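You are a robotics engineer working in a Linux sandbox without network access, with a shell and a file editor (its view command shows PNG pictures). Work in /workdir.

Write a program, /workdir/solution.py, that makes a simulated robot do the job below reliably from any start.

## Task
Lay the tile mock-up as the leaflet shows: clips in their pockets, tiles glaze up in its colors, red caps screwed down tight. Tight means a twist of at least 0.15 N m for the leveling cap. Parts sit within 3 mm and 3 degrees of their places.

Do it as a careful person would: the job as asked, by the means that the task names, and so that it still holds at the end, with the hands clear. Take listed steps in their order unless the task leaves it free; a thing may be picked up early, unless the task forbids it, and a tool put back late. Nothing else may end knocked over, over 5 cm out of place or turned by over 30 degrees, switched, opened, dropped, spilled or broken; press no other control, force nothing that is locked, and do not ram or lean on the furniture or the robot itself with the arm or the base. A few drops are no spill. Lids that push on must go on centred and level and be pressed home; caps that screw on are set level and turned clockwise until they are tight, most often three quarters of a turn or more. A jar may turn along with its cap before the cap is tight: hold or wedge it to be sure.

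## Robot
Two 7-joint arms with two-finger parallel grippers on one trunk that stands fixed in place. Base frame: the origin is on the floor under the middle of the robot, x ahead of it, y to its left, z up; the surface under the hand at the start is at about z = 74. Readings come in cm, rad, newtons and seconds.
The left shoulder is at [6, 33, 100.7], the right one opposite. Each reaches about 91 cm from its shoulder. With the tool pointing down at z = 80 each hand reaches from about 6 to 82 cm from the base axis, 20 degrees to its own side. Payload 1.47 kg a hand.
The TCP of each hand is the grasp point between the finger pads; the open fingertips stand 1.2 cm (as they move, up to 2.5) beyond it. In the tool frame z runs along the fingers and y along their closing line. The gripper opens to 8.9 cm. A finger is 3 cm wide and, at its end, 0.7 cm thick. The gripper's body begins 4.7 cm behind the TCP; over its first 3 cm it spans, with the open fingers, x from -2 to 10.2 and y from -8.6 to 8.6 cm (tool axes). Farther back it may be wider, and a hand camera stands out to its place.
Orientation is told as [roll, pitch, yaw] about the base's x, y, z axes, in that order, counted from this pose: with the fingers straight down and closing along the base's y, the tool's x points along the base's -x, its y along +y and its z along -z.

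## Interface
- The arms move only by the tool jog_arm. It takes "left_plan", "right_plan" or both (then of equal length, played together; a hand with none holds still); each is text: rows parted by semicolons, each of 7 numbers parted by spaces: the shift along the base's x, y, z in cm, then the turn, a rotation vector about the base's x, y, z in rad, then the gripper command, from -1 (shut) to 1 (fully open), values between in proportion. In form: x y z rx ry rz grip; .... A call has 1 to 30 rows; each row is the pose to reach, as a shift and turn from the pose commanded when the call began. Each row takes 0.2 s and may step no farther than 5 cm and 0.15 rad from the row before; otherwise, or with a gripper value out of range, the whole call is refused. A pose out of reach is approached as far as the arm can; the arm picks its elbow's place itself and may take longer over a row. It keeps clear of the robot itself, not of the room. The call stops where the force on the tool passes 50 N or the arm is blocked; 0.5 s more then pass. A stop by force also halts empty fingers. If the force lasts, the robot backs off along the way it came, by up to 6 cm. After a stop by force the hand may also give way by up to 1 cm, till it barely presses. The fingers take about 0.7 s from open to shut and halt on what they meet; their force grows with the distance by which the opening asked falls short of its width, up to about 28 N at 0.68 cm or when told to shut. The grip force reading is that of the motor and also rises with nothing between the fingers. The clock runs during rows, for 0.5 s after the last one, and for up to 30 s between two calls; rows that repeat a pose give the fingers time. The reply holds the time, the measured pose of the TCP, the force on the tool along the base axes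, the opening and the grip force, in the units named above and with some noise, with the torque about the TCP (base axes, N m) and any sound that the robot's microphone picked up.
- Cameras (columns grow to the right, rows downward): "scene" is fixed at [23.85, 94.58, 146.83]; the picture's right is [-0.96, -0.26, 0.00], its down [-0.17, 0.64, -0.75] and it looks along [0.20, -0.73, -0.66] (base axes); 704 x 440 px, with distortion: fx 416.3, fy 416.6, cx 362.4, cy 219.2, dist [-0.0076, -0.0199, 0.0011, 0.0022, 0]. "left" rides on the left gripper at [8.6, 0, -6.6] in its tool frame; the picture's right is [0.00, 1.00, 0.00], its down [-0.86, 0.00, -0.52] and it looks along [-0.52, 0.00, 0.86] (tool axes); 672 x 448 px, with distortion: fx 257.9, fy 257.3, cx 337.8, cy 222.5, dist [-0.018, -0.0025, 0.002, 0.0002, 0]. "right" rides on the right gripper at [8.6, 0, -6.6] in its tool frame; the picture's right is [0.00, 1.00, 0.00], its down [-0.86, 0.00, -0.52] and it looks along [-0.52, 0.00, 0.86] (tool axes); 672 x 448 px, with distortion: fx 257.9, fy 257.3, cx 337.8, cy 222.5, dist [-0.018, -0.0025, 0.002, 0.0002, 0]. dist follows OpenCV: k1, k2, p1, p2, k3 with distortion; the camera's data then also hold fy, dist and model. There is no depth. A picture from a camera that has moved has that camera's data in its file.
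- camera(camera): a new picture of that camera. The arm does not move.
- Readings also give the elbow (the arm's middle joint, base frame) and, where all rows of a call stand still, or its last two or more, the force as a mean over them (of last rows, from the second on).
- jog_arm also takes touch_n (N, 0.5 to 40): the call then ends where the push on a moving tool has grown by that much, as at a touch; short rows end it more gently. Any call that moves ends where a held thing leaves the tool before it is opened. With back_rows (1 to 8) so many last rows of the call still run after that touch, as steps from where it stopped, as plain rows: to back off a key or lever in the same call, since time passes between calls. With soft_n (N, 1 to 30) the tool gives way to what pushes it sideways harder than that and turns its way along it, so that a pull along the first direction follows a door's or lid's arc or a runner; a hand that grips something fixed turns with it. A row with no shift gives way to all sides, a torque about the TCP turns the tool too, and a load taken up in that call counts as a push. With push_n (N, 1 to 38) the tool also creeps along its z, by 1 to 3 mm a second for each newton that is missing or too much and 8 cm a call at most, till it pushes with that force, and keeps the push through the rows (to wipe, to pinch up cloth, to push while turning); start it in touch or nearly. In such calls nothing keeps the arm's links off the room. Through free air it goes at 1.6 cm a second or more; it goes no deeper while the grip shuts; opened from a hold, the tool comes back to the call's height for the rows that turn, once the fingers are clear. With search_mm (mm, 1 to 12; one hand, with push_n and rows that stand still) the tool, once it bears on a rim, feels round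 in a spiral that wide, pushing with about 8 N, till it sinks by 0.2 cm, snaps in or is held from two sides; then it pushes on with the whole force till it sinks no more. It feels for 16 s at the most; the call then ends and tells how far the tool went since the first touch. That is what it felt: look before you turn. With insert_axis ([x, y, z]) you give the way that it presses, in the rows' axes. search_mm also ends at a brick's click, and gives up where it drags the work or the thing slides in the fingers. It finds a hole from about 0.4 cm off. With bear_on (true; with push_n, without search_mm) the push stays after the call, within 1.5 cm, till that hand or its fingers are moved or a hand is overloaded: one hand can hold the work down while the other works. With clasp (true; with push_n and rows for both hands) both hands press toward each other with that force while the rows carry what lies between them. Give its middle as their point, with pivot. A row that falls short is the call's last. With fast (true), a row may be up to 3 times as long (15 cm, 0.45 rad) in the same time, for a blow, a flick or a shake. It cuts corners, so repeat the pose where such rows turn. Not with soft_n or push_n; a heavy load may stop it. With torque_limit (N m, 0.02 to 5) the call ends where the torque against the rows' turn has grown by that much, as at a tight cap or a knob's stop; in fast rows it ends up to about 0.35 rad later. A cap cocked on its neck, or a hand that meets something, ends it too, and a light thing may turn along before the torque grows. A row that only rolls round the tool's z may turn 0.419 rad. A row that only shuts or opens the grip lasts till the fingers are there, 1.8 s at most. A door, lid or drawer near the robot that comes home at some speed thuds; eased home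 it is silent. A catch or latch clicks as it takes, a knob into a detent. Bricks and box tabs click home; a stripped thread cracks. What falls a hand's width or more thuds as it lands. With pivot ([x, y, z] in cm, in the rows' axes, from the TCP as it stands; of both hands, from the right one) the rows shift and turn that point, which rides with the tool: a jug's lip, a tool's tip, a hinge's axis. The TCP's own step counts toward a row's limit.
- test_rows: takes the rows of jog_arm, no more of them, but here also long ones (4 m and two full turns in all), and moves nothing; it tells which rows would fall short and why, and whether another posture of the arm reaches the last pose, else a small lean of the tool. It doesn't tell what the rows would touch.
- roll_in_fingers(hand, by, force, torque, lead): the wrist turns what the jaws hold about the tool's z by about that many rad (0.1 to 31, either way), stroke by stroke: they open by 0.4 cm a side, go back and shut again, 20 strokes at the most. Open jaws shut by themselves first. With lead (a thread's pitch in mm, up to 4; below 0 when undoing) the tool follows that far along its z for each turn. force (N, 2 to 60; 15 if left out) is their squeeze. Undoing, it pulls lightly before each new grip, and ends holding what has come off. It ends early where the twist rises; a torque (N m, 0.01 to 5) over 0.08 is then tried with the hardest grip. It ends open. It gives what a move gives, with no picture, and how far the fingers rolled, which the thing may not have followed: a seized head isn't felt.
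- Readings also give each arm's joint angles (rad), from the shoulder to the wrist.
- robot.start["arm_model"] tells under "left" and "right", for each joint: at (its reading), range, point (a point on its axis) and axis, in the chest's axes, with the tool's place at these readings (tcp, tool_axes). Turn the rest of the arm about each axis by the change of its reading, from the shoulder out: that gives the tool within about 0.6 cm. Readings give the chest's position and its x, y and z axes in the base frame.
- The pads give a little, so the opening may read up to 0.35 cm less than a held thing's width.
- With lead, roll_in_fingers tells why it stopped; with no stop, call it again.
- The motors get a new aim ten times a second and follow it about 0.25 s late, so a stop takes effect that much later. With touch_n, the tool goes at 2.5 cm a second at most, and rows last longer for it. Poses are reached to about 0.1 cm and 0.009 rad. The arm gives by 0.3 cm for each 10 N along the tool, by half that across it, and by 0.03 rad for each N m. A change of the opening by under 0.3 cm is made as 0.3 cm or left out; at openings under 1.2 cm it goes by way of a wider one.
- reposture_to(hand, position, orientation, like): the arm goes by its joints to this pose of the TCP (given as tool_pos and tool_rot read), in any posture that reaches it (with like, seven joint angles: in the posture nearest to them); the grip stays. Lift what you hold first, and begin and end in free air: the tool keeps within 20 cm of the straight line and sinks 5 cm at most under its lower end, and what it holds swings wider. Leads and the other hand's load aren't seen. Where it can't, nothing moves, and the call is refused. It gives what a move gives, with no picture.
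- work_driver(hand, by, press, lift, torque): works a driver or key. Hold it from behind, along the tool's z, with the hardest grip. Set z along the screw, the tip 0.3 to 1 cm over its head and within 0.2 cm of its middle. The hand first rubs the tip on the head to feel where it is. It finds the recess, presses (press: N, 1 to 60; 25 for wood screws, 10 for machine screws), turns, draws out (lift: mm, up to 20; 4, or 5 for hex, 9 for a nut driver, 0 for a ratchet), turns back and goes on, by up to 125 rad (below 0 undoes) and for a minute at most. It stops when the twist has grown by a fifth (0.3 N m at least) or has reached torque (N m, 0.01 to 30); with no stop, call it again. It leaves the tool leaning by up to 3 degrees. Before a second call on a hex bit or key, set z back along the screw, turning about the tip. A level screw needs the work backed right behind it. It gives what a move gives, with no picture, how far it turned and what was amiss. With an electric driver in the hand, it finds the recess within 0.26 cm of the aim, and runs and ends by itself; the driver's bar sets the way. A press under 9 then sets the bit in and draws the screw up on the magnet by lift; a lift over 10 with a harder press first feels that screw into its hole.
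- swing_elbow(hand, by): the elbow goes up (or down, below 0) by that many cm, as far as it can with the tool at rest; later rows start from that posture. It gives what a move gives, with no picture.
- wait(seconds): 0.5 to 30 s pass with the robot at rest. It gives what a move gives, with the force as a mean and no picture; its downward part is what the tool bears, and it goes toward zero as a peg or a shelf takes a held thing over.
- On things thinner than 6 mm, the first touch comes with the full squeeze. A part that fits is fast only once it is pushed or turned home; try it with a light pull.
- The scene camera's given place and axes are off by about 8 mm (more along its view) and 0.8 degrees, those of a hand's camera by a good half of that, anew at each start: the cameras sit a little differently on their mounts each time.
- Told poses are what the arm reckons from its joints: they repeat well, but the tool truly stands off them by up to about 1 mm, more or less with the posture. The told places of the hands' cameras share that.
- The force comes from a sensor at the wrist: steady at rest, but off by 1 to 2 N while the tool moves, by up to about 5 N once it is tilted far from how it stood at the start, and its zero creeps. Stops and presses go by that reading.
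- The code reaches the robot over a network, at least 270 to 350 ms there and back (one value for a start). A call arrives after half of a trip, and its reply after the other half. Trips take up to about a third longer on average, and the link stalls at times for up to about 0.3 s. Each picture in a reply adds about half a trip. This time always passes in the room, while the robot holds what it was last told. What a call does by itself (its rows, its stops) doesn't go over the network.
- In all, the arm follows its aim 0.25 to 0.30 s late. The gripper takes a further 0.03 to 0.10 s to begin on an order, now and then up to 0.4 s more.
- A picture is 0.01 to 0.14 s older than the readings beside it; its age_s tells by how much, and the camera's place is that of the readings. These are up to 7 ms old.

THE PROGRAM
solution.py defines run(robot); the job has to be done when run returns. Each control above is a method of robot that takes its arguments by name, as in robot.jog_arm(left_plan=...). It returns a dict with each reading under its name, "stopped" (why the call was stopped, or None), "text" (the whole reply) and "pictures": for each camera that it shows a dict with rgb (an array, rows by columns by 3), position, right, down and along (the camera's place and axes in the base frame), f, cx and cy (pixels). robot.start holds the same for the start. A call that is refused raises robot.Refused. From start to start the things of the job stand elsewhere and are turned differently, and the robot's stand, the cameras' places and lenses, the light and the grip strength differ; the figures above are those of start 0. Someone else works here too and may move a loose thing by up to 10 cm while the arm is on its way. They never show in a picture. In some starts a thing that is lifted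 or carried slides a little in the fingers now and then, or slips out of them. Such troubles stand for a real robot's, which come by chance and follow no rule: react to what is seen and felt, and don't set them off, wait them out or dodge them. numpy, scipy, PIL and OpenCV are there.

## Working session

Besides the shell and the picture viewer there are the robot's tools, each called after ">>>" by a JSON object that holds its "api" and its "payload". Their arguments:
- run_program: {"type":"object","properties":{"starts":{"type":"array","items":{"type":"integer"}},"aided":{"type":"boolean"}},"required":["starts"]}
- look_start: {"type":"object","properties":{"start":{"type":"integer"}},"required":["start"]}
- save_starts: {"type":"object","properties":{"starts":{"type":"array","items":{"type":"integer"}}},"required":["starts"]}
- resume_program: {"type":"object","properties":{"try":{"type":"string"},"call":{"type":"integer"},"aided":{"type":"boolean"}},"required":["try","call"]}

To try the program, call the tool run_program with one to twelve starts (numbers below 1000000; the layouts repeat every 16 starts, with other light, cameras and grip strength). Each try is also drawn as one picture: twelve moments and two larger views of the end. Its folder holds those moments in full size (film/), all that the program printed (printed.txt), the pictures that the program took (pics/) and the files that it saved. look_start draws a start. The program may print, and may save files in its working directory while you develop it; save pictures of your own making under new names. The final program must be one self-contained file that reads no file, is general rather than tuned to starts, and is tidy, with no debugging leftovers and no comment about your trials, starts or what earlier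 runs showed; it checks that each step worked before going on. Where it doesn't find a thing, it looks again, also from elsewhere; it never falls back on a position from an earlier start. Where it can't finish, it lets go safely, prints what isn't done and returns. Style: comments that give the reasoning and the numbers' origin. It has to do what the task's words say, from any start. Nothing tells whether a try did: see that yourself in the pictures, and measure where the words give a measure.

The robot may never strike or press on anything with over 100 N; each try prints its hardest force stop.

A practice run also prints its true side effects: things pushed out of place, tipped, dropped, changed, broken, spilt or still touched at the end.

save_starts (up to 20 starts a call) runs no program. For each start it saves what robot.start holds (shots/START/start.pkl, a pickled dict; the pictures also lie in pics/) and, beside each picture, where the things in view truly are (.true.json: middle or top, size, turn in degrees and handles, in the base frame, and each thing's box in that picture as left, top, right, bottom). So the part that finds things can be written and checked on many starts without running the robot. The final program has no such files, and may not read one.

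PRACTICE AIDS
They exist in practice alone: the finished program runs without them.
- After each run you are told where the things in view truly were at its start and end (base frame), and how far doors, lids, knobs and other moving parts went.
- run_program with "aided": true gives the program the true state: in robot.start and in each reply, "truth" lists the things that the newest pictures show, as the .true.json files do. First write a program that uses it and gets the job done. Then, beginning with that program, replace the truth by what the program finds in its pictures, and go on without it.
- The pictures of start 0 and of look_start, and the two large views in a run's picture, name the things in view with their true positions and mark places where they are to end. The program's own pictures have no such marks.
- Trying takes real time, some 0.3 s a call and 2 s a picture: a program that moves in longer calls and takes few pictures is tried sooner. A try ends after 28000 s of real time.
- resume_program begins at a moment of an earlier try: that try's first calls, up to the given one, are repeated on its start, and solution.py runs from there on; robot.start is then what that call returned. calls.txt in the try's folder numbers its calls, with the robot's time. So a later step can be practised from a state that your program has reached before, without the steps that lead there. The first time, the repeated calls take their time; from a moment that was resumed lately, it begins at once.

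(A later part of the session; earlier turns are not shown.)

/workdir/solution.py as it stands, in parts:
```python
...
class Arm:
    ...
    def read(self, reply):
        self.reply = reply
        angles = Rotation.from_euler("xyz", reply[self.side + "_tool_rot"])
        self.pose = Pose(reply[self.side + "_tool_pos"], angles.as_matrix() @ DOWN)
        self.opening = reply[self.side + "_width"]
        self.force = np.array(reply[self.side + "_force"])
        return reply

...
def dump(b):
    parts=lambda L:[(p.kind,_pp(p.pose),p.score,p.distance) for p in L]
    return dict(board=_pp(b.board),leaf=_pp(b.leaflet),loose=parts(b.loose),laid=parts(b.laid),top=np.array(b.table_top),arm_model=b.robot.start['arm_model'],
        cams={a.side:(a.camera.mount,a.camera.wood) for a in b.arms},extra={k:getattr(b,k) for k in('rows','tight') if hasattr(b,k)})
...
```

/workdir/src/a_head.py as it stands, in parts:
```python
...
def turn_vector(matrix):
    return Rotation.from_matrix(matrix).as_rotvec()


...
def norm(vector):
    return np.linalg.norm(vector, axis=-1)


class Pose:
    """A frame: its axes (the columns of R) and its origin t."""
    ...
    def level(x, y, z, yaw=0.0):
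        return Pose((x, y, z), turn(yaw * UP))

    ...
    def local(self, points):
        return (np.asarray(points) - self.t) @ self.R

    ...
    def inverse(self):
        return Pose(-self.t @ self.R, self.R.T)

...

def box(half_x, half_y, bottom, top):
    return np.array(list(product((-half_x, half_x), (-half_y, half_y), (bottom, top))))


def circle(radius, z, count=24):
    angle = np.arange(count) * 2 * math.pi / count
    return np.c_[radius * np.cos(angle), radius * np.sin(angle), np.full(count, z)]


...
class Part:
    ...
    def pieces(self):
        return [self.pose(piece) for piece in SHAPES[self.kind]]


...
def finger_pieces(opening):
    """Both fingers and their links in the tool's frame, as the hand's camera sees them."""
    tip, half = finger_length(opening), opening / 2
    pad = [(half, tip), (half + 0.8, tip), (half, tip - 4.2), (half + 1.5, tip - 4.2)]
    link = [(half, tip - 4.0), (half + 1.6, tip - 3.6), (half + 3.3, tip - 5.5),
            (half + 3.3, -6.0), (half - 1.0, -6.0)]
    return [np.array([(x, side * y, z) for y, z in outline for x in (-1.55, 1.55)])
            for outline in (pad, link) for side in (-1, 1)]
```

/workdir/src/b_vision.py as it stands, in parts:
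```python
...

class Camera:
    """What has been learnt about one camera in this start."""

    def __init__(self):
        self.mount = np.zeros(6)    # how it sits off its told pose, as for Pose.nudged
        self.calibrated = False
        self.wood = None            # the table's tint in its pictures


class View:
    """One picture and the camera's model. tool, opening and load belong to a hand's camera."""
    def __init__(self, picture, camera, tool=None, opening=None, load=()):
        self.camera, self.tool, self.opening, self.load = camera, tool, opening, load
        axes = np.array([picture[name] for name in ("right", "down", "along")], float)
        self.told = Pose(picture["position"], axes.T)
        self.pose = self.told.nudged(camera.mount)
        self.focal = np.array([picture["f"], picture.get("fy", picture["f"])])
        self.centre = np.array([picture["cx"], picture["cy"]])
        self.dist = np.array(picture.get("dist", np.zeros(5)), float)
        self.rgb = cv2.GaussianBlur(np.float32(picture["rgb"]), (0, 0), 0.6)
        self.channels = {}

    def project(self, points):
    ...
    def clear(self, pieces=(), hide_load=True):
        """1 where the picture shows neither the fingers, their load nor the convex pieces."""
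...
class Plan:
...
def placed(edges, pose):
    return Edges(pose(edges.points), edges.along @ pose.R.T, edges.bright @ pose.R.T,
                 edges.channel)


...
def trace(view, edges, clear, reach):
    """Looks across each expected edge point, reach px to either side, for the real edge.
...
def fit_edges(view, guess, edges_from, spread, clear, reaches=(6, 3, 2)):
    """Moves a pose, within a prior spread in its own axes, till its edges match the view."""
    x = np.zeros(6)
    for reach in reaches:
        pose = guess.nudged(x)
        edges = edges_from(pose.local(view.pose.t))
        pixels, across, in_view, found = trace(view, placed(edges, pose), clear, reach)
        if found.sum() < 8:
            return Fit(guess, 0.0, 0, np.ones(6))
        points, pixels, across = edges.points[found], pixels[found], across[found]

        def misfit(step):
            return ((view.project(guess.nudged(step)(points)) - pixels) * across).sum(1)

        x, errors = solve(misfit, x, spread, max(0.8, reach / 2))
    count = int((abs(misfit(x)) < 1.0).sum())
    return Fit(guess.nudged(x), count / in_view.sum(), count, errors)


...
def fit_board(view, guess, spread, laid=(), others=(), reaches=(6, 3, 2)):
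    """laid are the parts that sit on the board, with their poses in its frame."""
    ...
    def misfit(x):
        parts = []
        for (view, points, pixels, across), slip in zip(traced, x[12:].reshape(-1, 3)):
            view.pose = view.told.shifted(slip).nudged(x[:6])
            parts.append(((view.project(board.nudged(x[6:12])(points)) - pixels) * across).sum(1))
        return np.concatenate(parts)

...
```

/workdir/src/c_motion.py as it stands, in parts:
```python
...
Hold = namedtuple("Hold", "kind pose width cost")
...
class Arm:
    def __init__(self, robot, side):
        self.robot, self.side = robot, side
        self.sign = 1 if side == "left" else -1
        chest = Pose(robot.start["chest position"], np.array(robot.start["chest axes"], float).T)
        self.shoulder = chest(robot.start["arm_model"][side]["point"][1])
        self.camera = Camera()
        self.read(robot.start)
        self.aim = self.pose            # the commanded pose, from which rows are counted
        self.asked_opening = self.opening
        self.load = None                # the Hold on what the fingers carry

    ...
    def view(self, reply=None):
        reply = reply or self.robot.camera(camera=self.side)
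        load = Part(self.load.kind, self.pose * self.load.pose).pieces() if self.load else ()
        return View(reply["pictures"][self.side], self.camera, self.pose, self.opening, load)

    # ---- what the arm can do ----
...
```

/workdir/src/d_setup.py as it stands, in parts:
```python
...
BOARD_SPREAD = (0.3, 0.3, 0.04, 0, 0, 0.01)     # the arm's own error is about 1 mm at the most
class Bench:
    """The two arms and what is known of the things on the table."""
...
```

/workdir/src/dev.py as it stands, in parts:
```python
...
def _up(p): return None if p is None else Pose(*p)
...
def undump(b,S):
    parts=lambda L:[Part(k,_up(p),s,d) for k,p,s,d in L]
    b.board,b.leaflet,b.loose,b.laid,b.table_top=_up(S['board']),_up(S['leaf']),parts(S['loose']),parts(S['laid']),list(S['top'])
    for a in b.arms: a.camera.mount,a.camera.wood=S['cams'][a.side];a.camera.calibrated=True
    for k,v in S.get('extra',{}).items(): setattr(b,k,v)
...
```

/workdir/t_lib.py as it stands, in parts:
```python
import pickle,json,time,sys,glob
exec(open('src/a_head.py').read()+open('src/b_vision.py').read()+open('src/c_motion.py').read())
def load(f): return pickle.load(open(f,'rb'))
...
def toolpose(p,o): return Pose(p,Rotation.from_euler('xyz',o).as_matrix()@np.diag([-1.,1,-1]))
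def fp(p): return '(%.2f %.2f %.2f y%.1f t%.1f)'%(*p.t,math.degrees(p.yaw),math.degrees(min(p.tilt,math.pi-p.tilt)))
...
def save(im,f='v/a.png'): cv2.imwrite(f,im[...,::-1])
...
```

```bash
cd /workdir
for r in 018_start0 018_start2 018_start5 018_start7; do echo $r; grep -B1 -E '^   board' runs/$r/log.txt | grep -E 'board' | sed -E 's/.*sh([0-9.]+) n([0-9]+).*/\1:\2/' | tr '\n' ' '; echo; done; grep -nE -B3 'sh0\.[45][0-9] n[0-9]+ \[[^ ]+ +[^ ]+ *\]$' runs/018_start[25]/log.txt | grep -E 'camera|board' | cut -c1-150 | head -50
```

```text
018_start0
0.96:359 0.92:254 0.88:336 0.89:231 0.93:188 0.86:233 0.96:254 0.93:165 0.92:252 0.94:328 0.94:253 0.92:312 0.85:221 0.85:144 0.88:323 0.84:215 0.84:129 0.80:290 0.79:173 0.85:134 0.77:337 0.79:184 0.82:148 0.77:316 0.74:259 0.68:195 0.73:466 0.72:210 0.69:125 0.74:283 0.75:267 0.79:173 0.78:349 0.73:289 0.56:211 0.75:293 0.59:225 0.70:308 0.63:282 0.70:495 0.77:324 0.78:236 0.78:441 0.79:381 0.71:278 0.78:599 0.76:490 0.71:425 0.71:475 0.72:343 0.70:294 0.84:483 0.93:516 0.80:367 0.80:379 0.81:485 0.66:357 0.76:543 
018_start2
0.96:346 0.83:249 0.86:311 0.85:212 0.98:163 0.84:183 0.92:202 0.82:122 0.88:183 0.89:303 0.91:242 0.86:277 0.67:97 0.52:29 0.70:106 0.49:28 0.65:98 0.49:27 0.66:99 0.51:28 
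018_start5
0.97:339 0.83:229 0.87:303 0.88:209 0.98:155 0.90:183 0.95:233 0.90:162 0.89:146 0.90:218 0.92:310 0.89:243 0.86:226 0.89:297 0.92:115 0.98:45 0.91:184 0.82:203 0.79:115 0.80:280 0.69:192 0.76:195 0.64:315 0.59:172 0.59:170 0.63:181 0.53:126 0.60:173 0.54:128 0.59:173 0.61:178 0.52:124 0.62:181 0.54:129 0.59:172 0.63:182 0.52:125 0.60:176 0.54:128 0.59:171 0.56:162 0.62:179 0.53:127 0.62:182 0.54:127 
018_start7
0.96:342 0.85:227 0.89:320 0.91:203 0.99:152 0.91:182 0.94:232 0.87:142 0.88:215 0.91:300 0.94:248 0.91:300 0.86:210 0.86:124 0.84:298 0.83:203 0.81:114 0.79:272 0.76:196 0.83:189 0.81:388 0.85:225 0.90:196 0.85:373 0.81:292 0.71:233 0.80:515 0.75:259 0.69:148 0.73:310 0.81:278 0.80:168 0.81:362 0.88:374 0.73:304 0.71:494 0.75:342 0.62:208 0.77:462 0.83:430 0.84:362 0.80:634 0.65:410 0.69:400 0.62:470 0.83:374 0.73:299 0.87:471 0.82:432 0.73:323 0.58:258 
runs/018_start2/log.txt-193-  #143 camera right 
runs/018_start2/log.txt:195:   board (51.65 8.61 75.42 y-91.9 t0.0) [-0.01  0.02  0.01] r[ 0.   0.  -0.1] sh0.52 n29 [0.039 0.024]
runs/018_start2/log.txt-205-  #150 camera right 
runs/018_start2/log.txt:207:   board (51.64 8.56 75.42 y-91.9 t0.0) [ 0.05 -0.02  0.02] r[ 0.  0. -0.] sh0.49 n28 [0.039 0.024]
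runs/018_start2/log.txt-239-  #172 camera right 
runs/018_start2/log.txt:241:   board (51.65 8.60 75.42 y-91.9 t0.0) [-0.03 -0.01  0.02] r[ 0.   0.  -0.1] sh0.49 n27 [0.041 0.025]
runs/018_start2/log.txt-251-  #179 camera right 
runs/018_start2/log.txt:253:   board (51.65 8.57 75.40 y-91.8 t0.0) [ 0.01  0.01 -0.  ] r[0. 0. 0.] sh0.51 n28 [0.041 0.024]
runs/018_start5/log.txt-248-  #161 camera left 
runs/018_start5/log.txt:250:   board (52.85 10.00 75.39 y-90.3 t0.0) [ 0.11 -0.08  0.01] r[ 0.   0.  -0.2] sh0.59 n172 [0.01  0.007]
runs/018_start5/log.txt-254-  #165 camera left 
runs/018_start5/log.txt:256:   board (52.86 10.00 75.39 y-90.3 t0.0) [-0.   -0.06  0.01] r[ 0.   0.  -0.3] sh0.59 n170 [0.01  0.007]
runs/018_start5/log.txt-267-  #174 camera left 
runs/018_start5/log.txt:269:   board (52.89 10.02 75.37 y-90.1 t0.0) [-0.01  0.06 -0.01] r[0.  0.  0.2] sh0.53 n126 [0.008 0.007]
runs/018_start5/log.txt-279-  #181 camera left 
runs/018_start5/log.txt:281:   board (52.88 10.05 75.39 y-90.1 t0.0) [-0.04  0.01  0.01] r[0.  0.  0.2] sh0.54 n128 [0.008 0.007]
runs/018_start5/log.txt-301-  #195 camera left 
runs/018_start5/log.txt:303:   board (52.86 10.00 75.41 y-90.3 t0.0) [ 0.01 -0.01  0.03] r[0. 0. 0.] sh0.59 n173 [0.01  0.007]
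runs/018_start5/log.txt-313-  #203 camera left 
runs/018_start5/log.txt:315:   board (52.92 10.03 75.37 y-90.1 t0.0) [-0.03  0.06 -0.01] r[0.  0.  0.3] sh0.52 n124 [0.008 0.006]
runs/018_start5/log.txt-325-  #210 camera left 
runs/018_start5/log.txt:327:   board (52.90 10.03 75.38 y-90.1 t0.0) [-0.05  0.04 -0.  ] r[0.  0.  0.2] sh0.54 n129 [0.009 0.006]
runs/018_start5/log.txt-347-  #224 camera left 
runs/018_start5/log.txt:349:   board (52.84 9.99 75.39 y-90.4 t0.0) [-0.   -0.01  0.01] r[ 0.  0. -0.] sh0.59 n172 [0.01  0.007]
runs/018_start5/log.txt-359-  #232 camera left 
runs/018_start5/log.txt:361:   board (52.89 10.02 75.37 y-90.1 t0.0) [-0.01  0.04 -0.01] r[0.  0.  0.2] sh0.52 n125 [0.008 0.007]
runs/018_start5/log.txt-371-  #239 camera left 
runs/018_start5/log.txt:373:   board (52.88 10.01 75.37 y-90.1 t0.0) [-0.04  0.01 -0.01] r[0.  0.  0.3] sh0.54 n128 [0.008 0.007]
runs/018_start5/log.txt-393-  #253 camera left 
runs/018_start5/log.txt:395:   board (52.87 10.01 75.39 y-90.3 t0.0) [-0.03 -0.    0.01] r[0.  0.  0.1] sh0.59 n171 [0.011 0.007]
runs/018_start5/log.txt-399-  #257 camera left 
runs/018_start5/log.txt:401:   board (52.85 10.00 75.41 y-90.3 t0.0) [-0.02 -0.09  0.02] r[ 0.   0.  -0.3] sh0.56 n162 [0.011 0.007]
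runs/018_start5/log.txt-411-  #265 camera left 
runs/018_start5/log.txt:413:   board (52.90 10.00 75.38 y-90.1 t0.0) [-0.01  0.05 -0.01] r[0.  0.  0.2] sh0.53 n127 [0.009 0.007]
runs/018_start5/log.txt-423-  #272 camera left 
runs/018_start5/log.txt:425:   board (52.87 10.02 75.36 y-90.0 t0.0) [-0.04  0.   -0.02] r[0.  0.  0.3] sh0.54 n127 [0.008 0.006]
```

```bash
cd /workdir && cat > replay.py <<'E'
"""replay.py RUN...: re-runs a run's own solution.py on its recorded replies, saving the context of each view in ctx.pkl"""
import pickle,sys,os,tempfile
def stream(f):
    F=open(f,'rb');o=[]
    while True:
        try:o.append(pickle.load(F))
        except EOFError: return o
for run in sys.argv[1:]:
    d=os.path.abspath('/workdir/runs/'+run);S=stream(d+'/rec.pkl');os.chdir(tempfile.mkdtemp())
    class R:
        start=S[0][2];n=0
        class Refused(Exception):pass
        def __getattr__(s,name):
            def call(**kw):
                s.n+=1;assert S[s.n][0]==name,(s.n,name,S[s.n][0]);return S[s.n][2]
            return call
    G={};exec(open(d+'/solution.py').read(),G);r=R();ctx={};B=[]
    bi=G['Bench'].__init__
    def init(s,robot): bi(s,robot);B.append(s)
    G['Bench'].__init__=init
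    av=G['Arm'].view
    def view(s,reply=None):
        v=av(s,reply)
        if reply is None:
            st=G['dump'](B[0]);st.pop('arm_model');st.pop('top')
            ctx[r.n]=dict(st,side=s.side,tool=G['_pp'](s.pose),opening=s.opening,load=s.load and s.load._replace(pose=G['_pp'](s.load.pose))._asdict(),caller=sys._getframe(1).f_code.co_name)
        return v
    G['Arm'].view=view
    G['run'](r);pickle.dump(ctx,open(d+'/ctx.pkl','wb'));print(run,len(ctx),r.n,len(S))
E
nproc; for r in 018_start0 018_start2 018_start5 018_start7 017_start0 017_start2 017_start5 017_start7; do python3 replay.py $r & done; wait
```

```text
2
FAILED at 0 the clip doesn't sink into its pocket
017_start5 19 53 54
FAILED at 4 the yellow isn't where it was
017_start0 43 125 126
FAILED at 0 the clip slipped out of the right hand
017_start7 24 71 72
FAILED at 3 the clip isn't where it was
017_start2 41 120 121
FAILED at 4 the yellow can't be laid
018_start2 62 194 195
FAILED at 7 the white can't be laid
018_start5 90 272 273
DONE
018_start0 122 381 382
FAILED at 17 unsupported operand type(s) for *: 'NoneType' and 'Pose'
018_start7 118 355 356
```

```bash
cd /workdir && cat >> t_lib.py <<'E'
_RUNS={}
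def ctx(run):
    if run not in _RUNS: _RUNS[run]=stream(f'runs/{run}/rec.pkl'),load(f'runs/{run}/ctx.pkl')
    return _RUNS[run]
def at(run,n):
    """bench, arm and view at picture n"""
    S,C=ctx(run);c=C[n];am=S[0][2].get('arm_model') or load('runs/018_start0/state0.pkl')['arm_model']
    class R: start=dict(S[0][2],arm_model=am)
    b=Bench(R);undump(b,dict(c,top=c.get('top',[])));arm=next(a for a in b.arms if a.side==c['side'])
    k=n
    while arm.side+'_tool_pos' not in S[k][2]: k-=1
    for a in b.arms: a.read(S[k][2]);a.aim=a.pose
    if c['load']: arm.load=Hold(**dict(c['load'],pose=_up(c['load']['pose'])))
    return b,arm,arm.view(S[n][2])
def dots(im,px,col,scale=2,r=5):
    for q in px: cv2.circle(im,tuple(np.int32(np.round(((q+.5)*scale-.5)*4))),r,col,-1,shift=2)
def big(view,scale=2): return cv2.resize(np.uint8(view.rgb),None,fx=scale,fy=scale,interpolation=cv2.INTER_CUBIC)
def show_edges(view,e,clear,scale=2):
    im=big(view,scale);px,ac,iv,fo=trace(view,e,clear,2);p=view.project(e.points);ok=fo&(abs(((px-p)*ac).sum(1))<1)
    dots(im,p[ok],(0,255,0),scale);dots(im,p[iv&fo&~ok],(255,128,0),scale);dots(im,p[iv&~fo],(255,0,255),scale);return im
E
cat > t_a.py <<'E'
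from t_lib import *
ims=[]
import builtins
for run,n in (('018_start2',143),('018_start5',174)):
    b,arm,v=at(run,n)
    G={}
    fe=fit_edges
    def cap(view,guess,edges_from,*a):
        G['e']=edges_from;return fe(view,guess,edges_from,*a)
    import t_lib;t_lib.fit_edges=cap
    f=fit_board(v,b.board,BOARD_SPREAD,b.laid);t_lib.fit_edges=fe
    print(f.share,f.count)
    ims.append(show_edges(v,placed(G['e'](f.pose.local(v.pose.t)),f.pose),v.clear()))
save(np.vstack(ims))
E
python3 t_a.py
```

```text
0.5178571428571429 29
0.525 126
```

View /workdir/v/a.png

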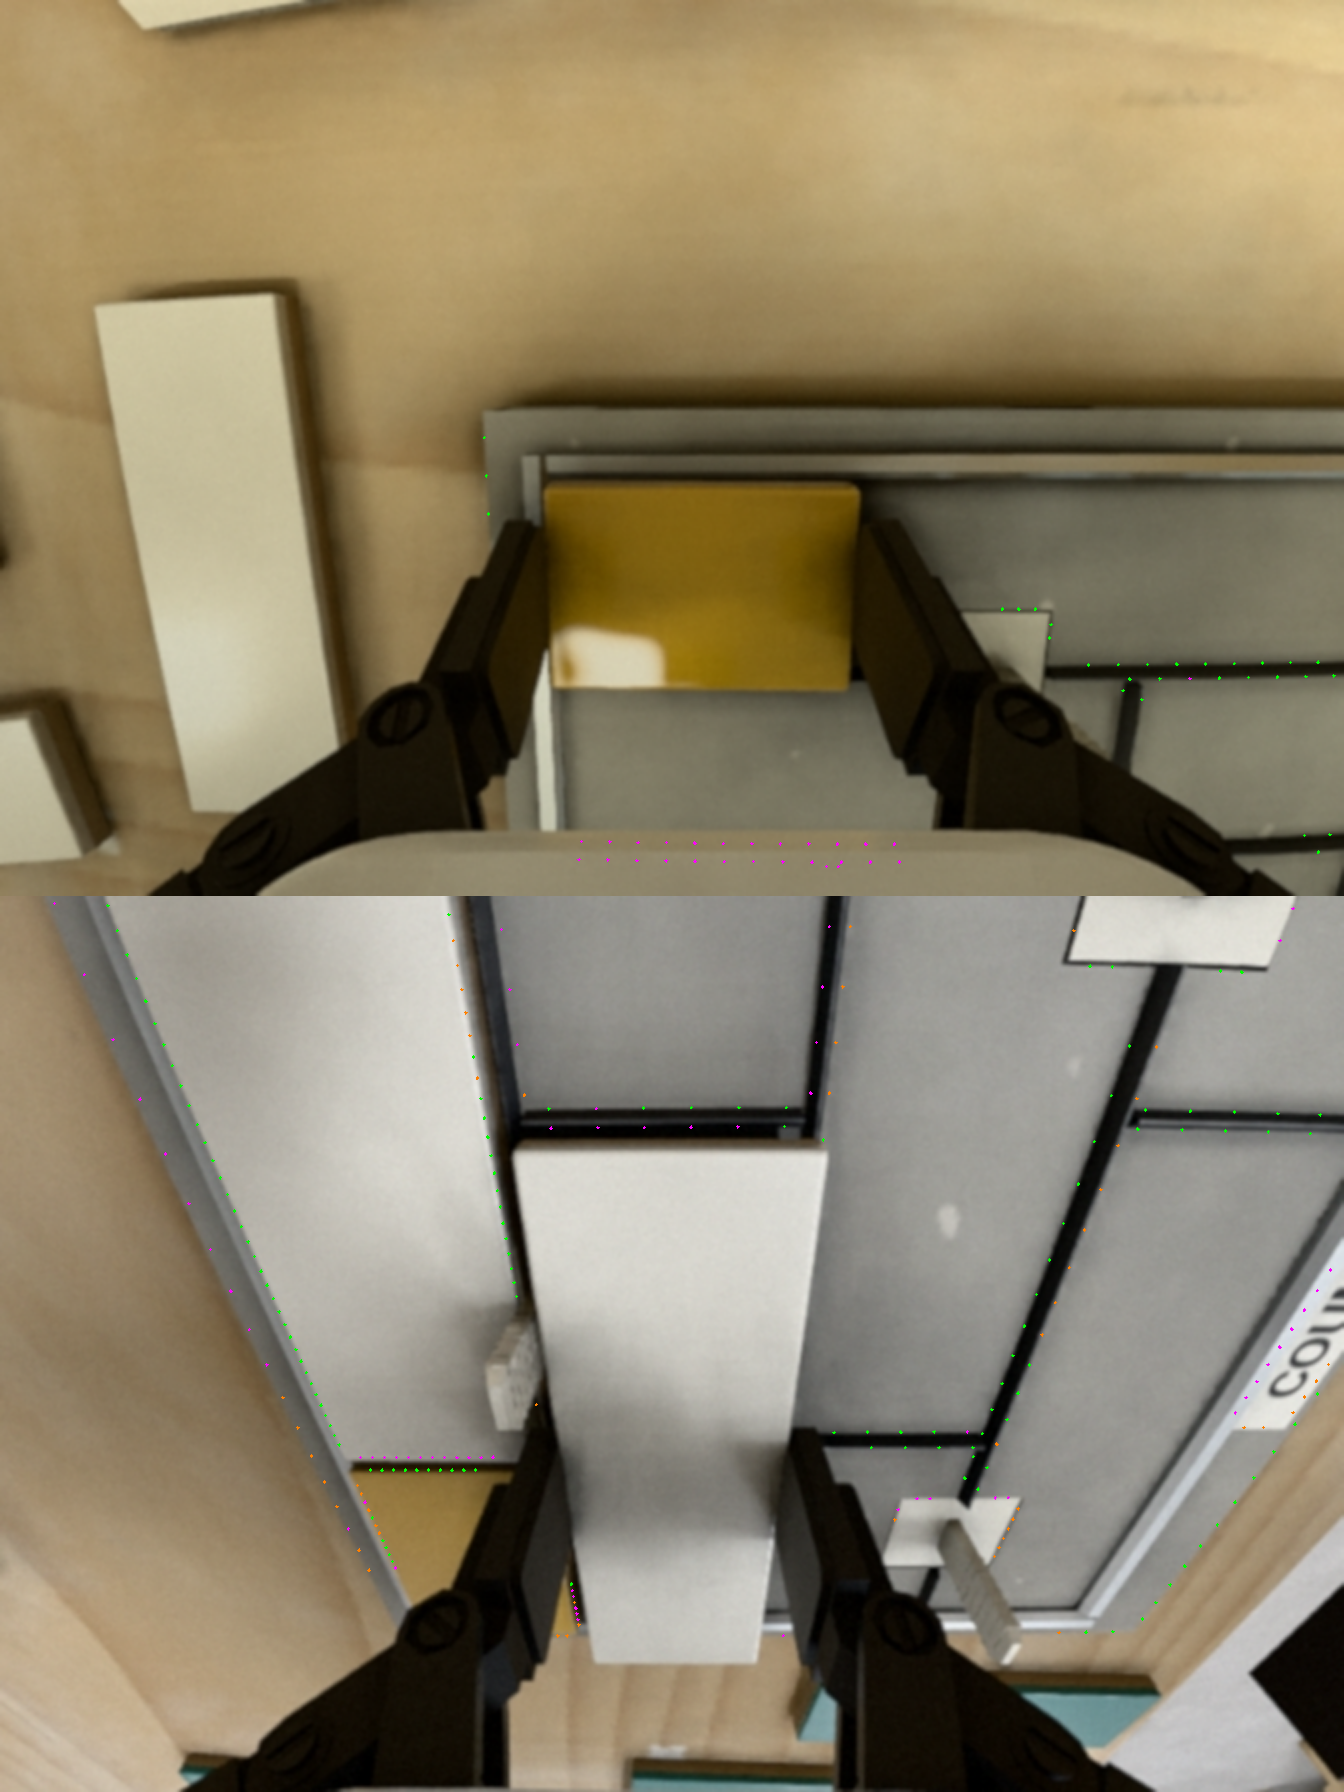

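```bash
cd /workdir && cat > t_a.py <<'E'
from t_lib import *
for run in ('018_start0','018_start7'):
    S,C=ctx(run);st=S[0][2];M={}
    def cam(p): return Pose(p['position'],np.array([p[k] for k in('right','down','along')]).T)
    for s in('left','right'): M[s]=toolpose(st[s+'_tool_pos'],st[s+'_tool_rot']).inverse()*cam(st['pictures'][s]);print(M[s].t,M[s].R.round(4).ravel())
    D=[]
    for n,c in C.items():
        p=S[n][2]['pictures'][c['side']];t=cam(p)*M[c['side']].inverse();d=Pose(*c['tool']).inverse()*t
        D.append(np.r_[d.t,turn_vector(d.R)*100])
    D=np.array(D);print(D.std(0).round(3),abs(D).max(0).round(3))
print({k:v for k,v in p.items() if k!='rgb'});print([k for k in S[n][2]])
E
python3 t_a.py
```

```text
[ 8.63  0.02 -6.56] [ 8.000e-04 -8.557e-01 -5.175e-01  1.000e+00  1.000e-03 -1.000e-04
  6.000e-04 -5.175e-01  8.557e-01]
[ 8.69682259 -0.03319476 -6.59735363] [ 9.000e-04 -8.564e-01 -5.162e-01  1.000e+00  6.000e-04  8.000e-04
 -4.000e-04 -5.162e-01  8.564e-01]
[0.062 0.049 0.028 0.108 0.174 0.113] [0.233 0.141 0.1   0.345 0.791 0.368]
[ 8.63998272  0.01727999 -6.52      ] [-2.200e-03 -8.558e-01 -5.174e-01  1.000e+00 -1.600e-03 -1.400e-03
  3.000e-04 -5.174e-01  8.558e-01]
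[ 8.69       -0.01309999 -6.5499869 ] [-1.800e-03 -8.559e-01 -5.172e-01  1.000e+00 -1.600e-03 -7.000e-04
 -3.000e-04 -5.172e-01  8.559e-01]
[0.052 0.04  0.026 0.115 0.122 0.118] [0.146 0.107 0.101 0.47  0.396 0.451]
{'position': array([38.56,  3.02, 88.99]), 'right': array([-0.9902, -0.1395, -0.0065]), 'down': array([-0.1226,  0.8464,  0.5184]), 'along': array([-0.0668,  0.514 , -0.8552]), 'f': 257.9, 'cx': 337.8, 'cy': 222.5, 'fy': 257.3, 'dist': array([-0.018 , -0.0025,  0.002 ,  0.0002,  0.    ]), 'model': 'radial', 'age_s': 0.02}
['stopped', 'text', 'taken', 'truth', 'pictures']
```

```bash
cd /workdir && cat > t_a.py <<'E'
from t_lib import *
def cam(p): return Pose(p['position'],np.array([p[k] for k in('right','down','along')]).T)
for run in ('018_start0','018_start7','018_start5'):
    S,C=ctx(run);M={}
    for s in('left','right'):
        L=[Pose(*c['tool']).inverse()*cam(S[n][2]['pictures'][s]) for n,c in C.items() if c['side']==s]
        M[s]=Pose(np.mean([l.t for l in L],0),Rotation.from_matrix([l.R for l in L]).mean().as_matrix());print(s,M[s].t.round(3),M[s].R.round(4).ravel())
    A={'left':[],'right':[]}
    for n,c in C.items():
        if c['caller'] in('aim_at','inspect') and len(c['laid'])<8:
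            b,arm,v=at(run,n);f=fit_board(v,b.board,(.3,.3,.3,0,0,.01),b.laid)
            rel=v.told.inverse()*f.pose;f2=arm.pose*M[arm.side]*rel
            A[arm.side].append(np.r_[f.pose.t,f2.t])
    for s in A:
        if A[s]: print(s,len(A[s]),np.std(A[s],0).round(3))
E
python3 t_a.py
```

```text
left [ 8.633e+00 -2.000e-03 -6.543e+00] [ 7.000e-04 -8.562e-01 -5.166e-01  1.000e+00  5.000e-04  5.000e-04
 -2.000e-04 -5.166e-01  8.562e-01]
right [ 8.613e+00  1.000e-03 -6.576e+00] [ 9.000e-04 -8.559e-01 -5.171e-01  1.000e+00  7.000e-04  5.000e-04
 -1.000e-04 -5.171e-01  8.559e-01]
left 5 [0.016 0.011 0.008 0.034 0.018 0.026]
right 10 [0.027 0.019 0.023 0.029 0.035 0.039]
left [ 8.638e+00 -8.000e-03 -6.548e+00] [-1.500e-03 -8.561e-01 -5.168e-01  1.000e+00 -1.600e-03 -3.000e-04
 -6.000e-04 -5.168e-01  8.561e-01]
right [ 8.613 -0.017 -6.572] [-1.400e-03 -8.557e-01 -5.175e-01  1.000e+00 -1.500e-03 -4.000e-04
 -4.000e-04 -5.175e-01  8.557e-01]
left 5 [0.025 0.017 0.028 0.029 0.024 0.02 ]
right 10 [0.064 0.037 0.026 0.073 0.055 0.028]
left [ 8.629e+00  4.000e-03 -6.526e+00] [-9.000e-04 -8.561e-01 -5.168e-01  1.000e+00 -1.400e-03  7.000e-04
 -1.300e-03 -5.168e-01  8.561e-01]
right [ 8.598 -0.026 -6.563] [-7.000e-04 -8.554e-01 -5.180e-01  1.000e+00 -5.000e-04 -5.000e-04
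  2.000e-04 -5.180e-01  8.554e-01]
left 16 [0.034 0.034 0.016 0.024 0.042 0.028]
right 12 [0.017 0.027 0.023 0.032 0.03  0.039]
```

```bash
cd /workdir && python3 - <<'E'
import re
def sub(f,a,b,c=1):
    s=open(f).read();assert s.count(a)>=1,(f,a);open(f,'w').write(s.replace(a,b)) if c==0 else open(f,'w').write(s.replace(a,b,c))
sub('src/a_head.py','''    """Both fingers and their links in the tool's frame, as the hand's camera sees them."""''','''    """The fingers, their links and the palm in the tool's frame, as its camera sees them."""''')
sub('src/a_head.py','''            for outline in (pad, link) for side in (-1, 1)]
''','''            for outline in (pad, link) for side in (-1, 1)] + [box(3.8, 4.0, -5.2, -4.6)]
''')
sub('src/b_vision.py','''    count = int((abs(misfit(x)) < 1.0).sum())
''','''    # An edge is borne out within a pixel or, from nearby, within the parts' 1 mm of play.
    play = 0.1 * view.focal[0] / norm(pose(points) - view.pose.t)
    count = int((abs(misfit(x)) < np.clip(play, 1, 2)).sum())
''')
sub('src/c_motion.py','''        self.camera = Camera()
        self.read(robot.start)
''','''        self.camera = Camera()
        self.camera_offsets = []        # the camera's told pose on the tool, for each picture
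        self.read(robot.start)
''')
sub('src/c_motion.py','''        reply = reply or self.robot.camera(camera=self.side)
        load = Part(self.load.kind, self.pose * self.load.pose).pieces() if self.load else ()
        return View(reply["pictures"][self.side], self.camera, self.pose, self.opening, load)
''','''        picture = (reply or self.robot.camera(camera=self.side))["pictures"][self.side]
        # The tool's reading comes in steps of up to 1 mm and the camera's doesn't, so the
        # tool's pose is taken from the camera's, by the mean of their offsets.
        told = told_pose(picture)
        self.camera_offsets.append(self.pose.inverse() * told)
        self.pose = told * mean_pose(self.camera_offsets).inverse()
        load = Part(self.load.kind, self.pose * self.load.pose).pieces() if self.load else ()
        return View(picture, self.camera, self.pose, self.opening, load)
''')
sub('src/b_vision.py','''        axes = np.array([picture[name] for name in ("right", "down", "along")], float)
        self.told = Pose(picture["position"], axes.T)
''','''        self.told = told_pose(picture)
''')
sub('src/b_vision.py','''class Camera:
''','''def told_pose(picture):
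    axes = np.array([picture[name] for name in ("right", "down", "along")], float)
    return Pose(picture["position"], Rotation.from_matrix(axes.T).as_matrix())


class Camera:
''')
sub('src/a_head.py','''def box(half_x''','''def mean_pose(poses):
    return Pose(np.mean([pose.t for pose in poses], 0),
                Rotation.from_matrix([pose.R for pose in poses]).mean().as_matrix())


def box(half_x''')
E
cat > ed.py <<'E'
def sub(f,a,b,c=1):
    f='/workdir/src/'+f;s=open(f).read();assert s.count(a)>=1,(f,a);assert c!=1 or s.count(a)==1,('ambiguous',f,a);open(f,'w').write(s.replace(a,b))
E
python3 - <<'E'
import sys;sys.path.insert(0,'/workdir')
s=open('/workdir/t_lib.py').read()
s=s.replace("    if c['load']: arm.load","    arm.camera_offsets=offsets(run,arm.side)[:]\n    if c['load']: arm.load")
s+='''
import functools
@functools.cache
def offsets(run,side):
    S,C=ctx(run);return [Pose(*c['tool']).inverse()*told_pose(S[n][2]['pictures'][side]) for n,c in C.items() if c['side']==side]
'''
open('/workdir/t_lib.py','w').write(s)
E
cat > t_a.py <<'E'
from t_lib import *
rng=np.random.default_rng(0);F=[]
for run in ('018_start0','018_start2','018_start5','018_start7'):
    S,C=ctx(run);o=[]
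    for n,c in C.items():
        if c['caller'] in('aim_at','inspect','load_offset'):
            b,arm,v=at(run,n);f=fit_board(v,b.board,BOARD_SPREAD,b.laid);o.append('%d %.2f:%d'%(n,f.share,f.count) if f.share<.75 or f.count<60 else '.')
            for k in range(4):
                a=rng.uniform(0,6.28);d=rng.uniform(.7,9);g=b.board*Pose.level(d*np.cos(a),d*np.sin(a),0,rng.normal()*.05*(k%2))
                f=fit_board(v,g,BOARD_SPREAD,b.laid)
                if norm(f.pose.t-b.board.t)>.3: F.append((f.share,f.count))
    print(run,' '.join(o))
F=np.array(F);print(len(F),np.percentile(F[:,0],[50,90,97,99,100]),F[np.argsort(F[:,0])[-8:]])
E
python3 t_a.py
```

```text
018_start0 . . . . . . . . . . . . . . . . . . . . . . . . . 198 0.74:211 . . . . . . . . 245 0.74:283 . 252 0.69:264 . . 274 0.74:523 . . . . . . . . . . . . . . . . . .
018_start2 . . . . . . . . . . . . . 143 0.97:29 . 150 0.96:27 . 172 0.97:28 . 179 0.97:28
018_start5 . . . . . . . . . . . . . . . 117 0.98:45 . . . . 144 0.69:190 . 151 0.73:357 161 0.65:189 165 0.67:192 170 0.68:196 174 0.68:163 177 0.69:200 181 0.67:159 195 0.68:198 199 0.67:197 203 0.67:162 206 0.69:201 210 0.67:161 224 0.67:193 228 0.69:200 232 0.67:161 235 0.66:192 239 0.69:166 253 0.68:197 257 0.65:189 261 0.68:196 265 0.71:168 268 0.66:194 272 0.69:164
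018_start7 . . . . . . . . . . . . . . . . . . . . . . . . . . . . . . . . . . . . . 277 0.71:239 . . . . . 320 0.74:411 . . . . . . 355 0.74:331
690 [0.0842785  0.33775317 0.55290028 0.67444513 0.80769231] [[  0.67246377 232.        ]
 [  0.69047619 116.        ]
 [  0.71311475 435.        ]
 [  0.73809524  93.        ]
 [  0.74489796 146.        ]
 [  0.74796748  92.        ]
 [  0.75829384 160.        ]
 [  0.80769231  21.        ]]
```

```bash
cd /workdir && cat >> t_lib.py <<'E'
def board_pic(b,v,spread=BOARD_SPREAD):
    global fit_edges
    G={};fe=fit_edges
    def cap(view,guess,edges_from,*a):
        G['e']=edges_from;return fe(view,guess,edges_from,*a)
    fit_edges=cap;f=fit_board(v,b.board,spread,b.laid);fit_edges=fe
    print(f.share,f.count,fp(f.pose));return show_edges(v,placed(G['e'](f.pose.local(v.pose.t)),f.pose),v.clear())
E
cat > t_a.py <<'E'
from t_lib import *
b,arm,v=at('018_start5',170);print(arm.camera.mount);a=board_pic(b,v);board_pic(b,v,(.3,.3,.3,.02,.02,.01))
b,arm,v=at('018_start0',252);c=board_pic(b,v);board_pic(b,v,(.3,.3,.3,.02,.02,.01))
save(np.vstack([a,c]))
E
python3 t_a.py; grep INSPECT runs/018_start5/log.txt
```

```text
[ 1.76852068e-01 -1.84944533e-01 -4.94667543e-01  5.95594954e-03
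 -6.70308642e-03 -4.51689183e-04]
0.6805555555555556 196 (52.84 10.01 75.39 y-90.3 t0.0)
0.7137931034482758 207 (52.91 10.02 75.33 y-90.1 t0.5)
0.6875 264 (45.21 6.63 75.39 y-89.3 t0.0)
0.7780678851174935 298 (45.21 6.62 75.42 y-89.3 t0.3)
INSPECT clip [-0.1  -0.06  0.03] r[-0.  -0.1  0.2] sh1.00 flat [-0.09 -0.06  0.  ] r[0.  0.  0.2] sh1.00 n26
INSPECT clip [-0.03 -0.04 -0.08] r[-0.4 -0.6 -0.2] sh1.00 flat [-0.08 -0.04  0.  ] r[ 0.  0. -0.] sh1.00 n34
INSPECT clip [ 0.1   0.02 -0.02] r[ 0.1  0.1 -0. ] sh1.00 flat [0.09 0.02 0.  ] r[ 0.  0. -0.] sh1.00 n34
INSPECT clip [ 0.05 -0.04 -0.01] r[-0.1 -0.2  0.2] sh1.00 flat [ 0.05 -0.04  0.  ] r[0.  0.  0.2] sh1.00 n34
INSPECT yellow [0.02 0.03 0.06] r[ 0.9  1.2 -0. ] sh0.89 flat [0.03 0.01 0.  ] r[0.  0.  0.3] sh0.92 n68
INSPECT orange [-0.02  0.02  0.04] r[-1.1  0.6  0.2] sh0.89 flat [-0.02 -0.04  0.  ] r[0.  0.  0.2] sh0.80 n59
INSPECT white [ 0.   -0.04  0.12] r[ 0.2 -0.4 -0.1] sh1.00 flat [-0.03 -0.04  0.  ] r[ 0.   0.  -0.1] sh1.00 n126
```

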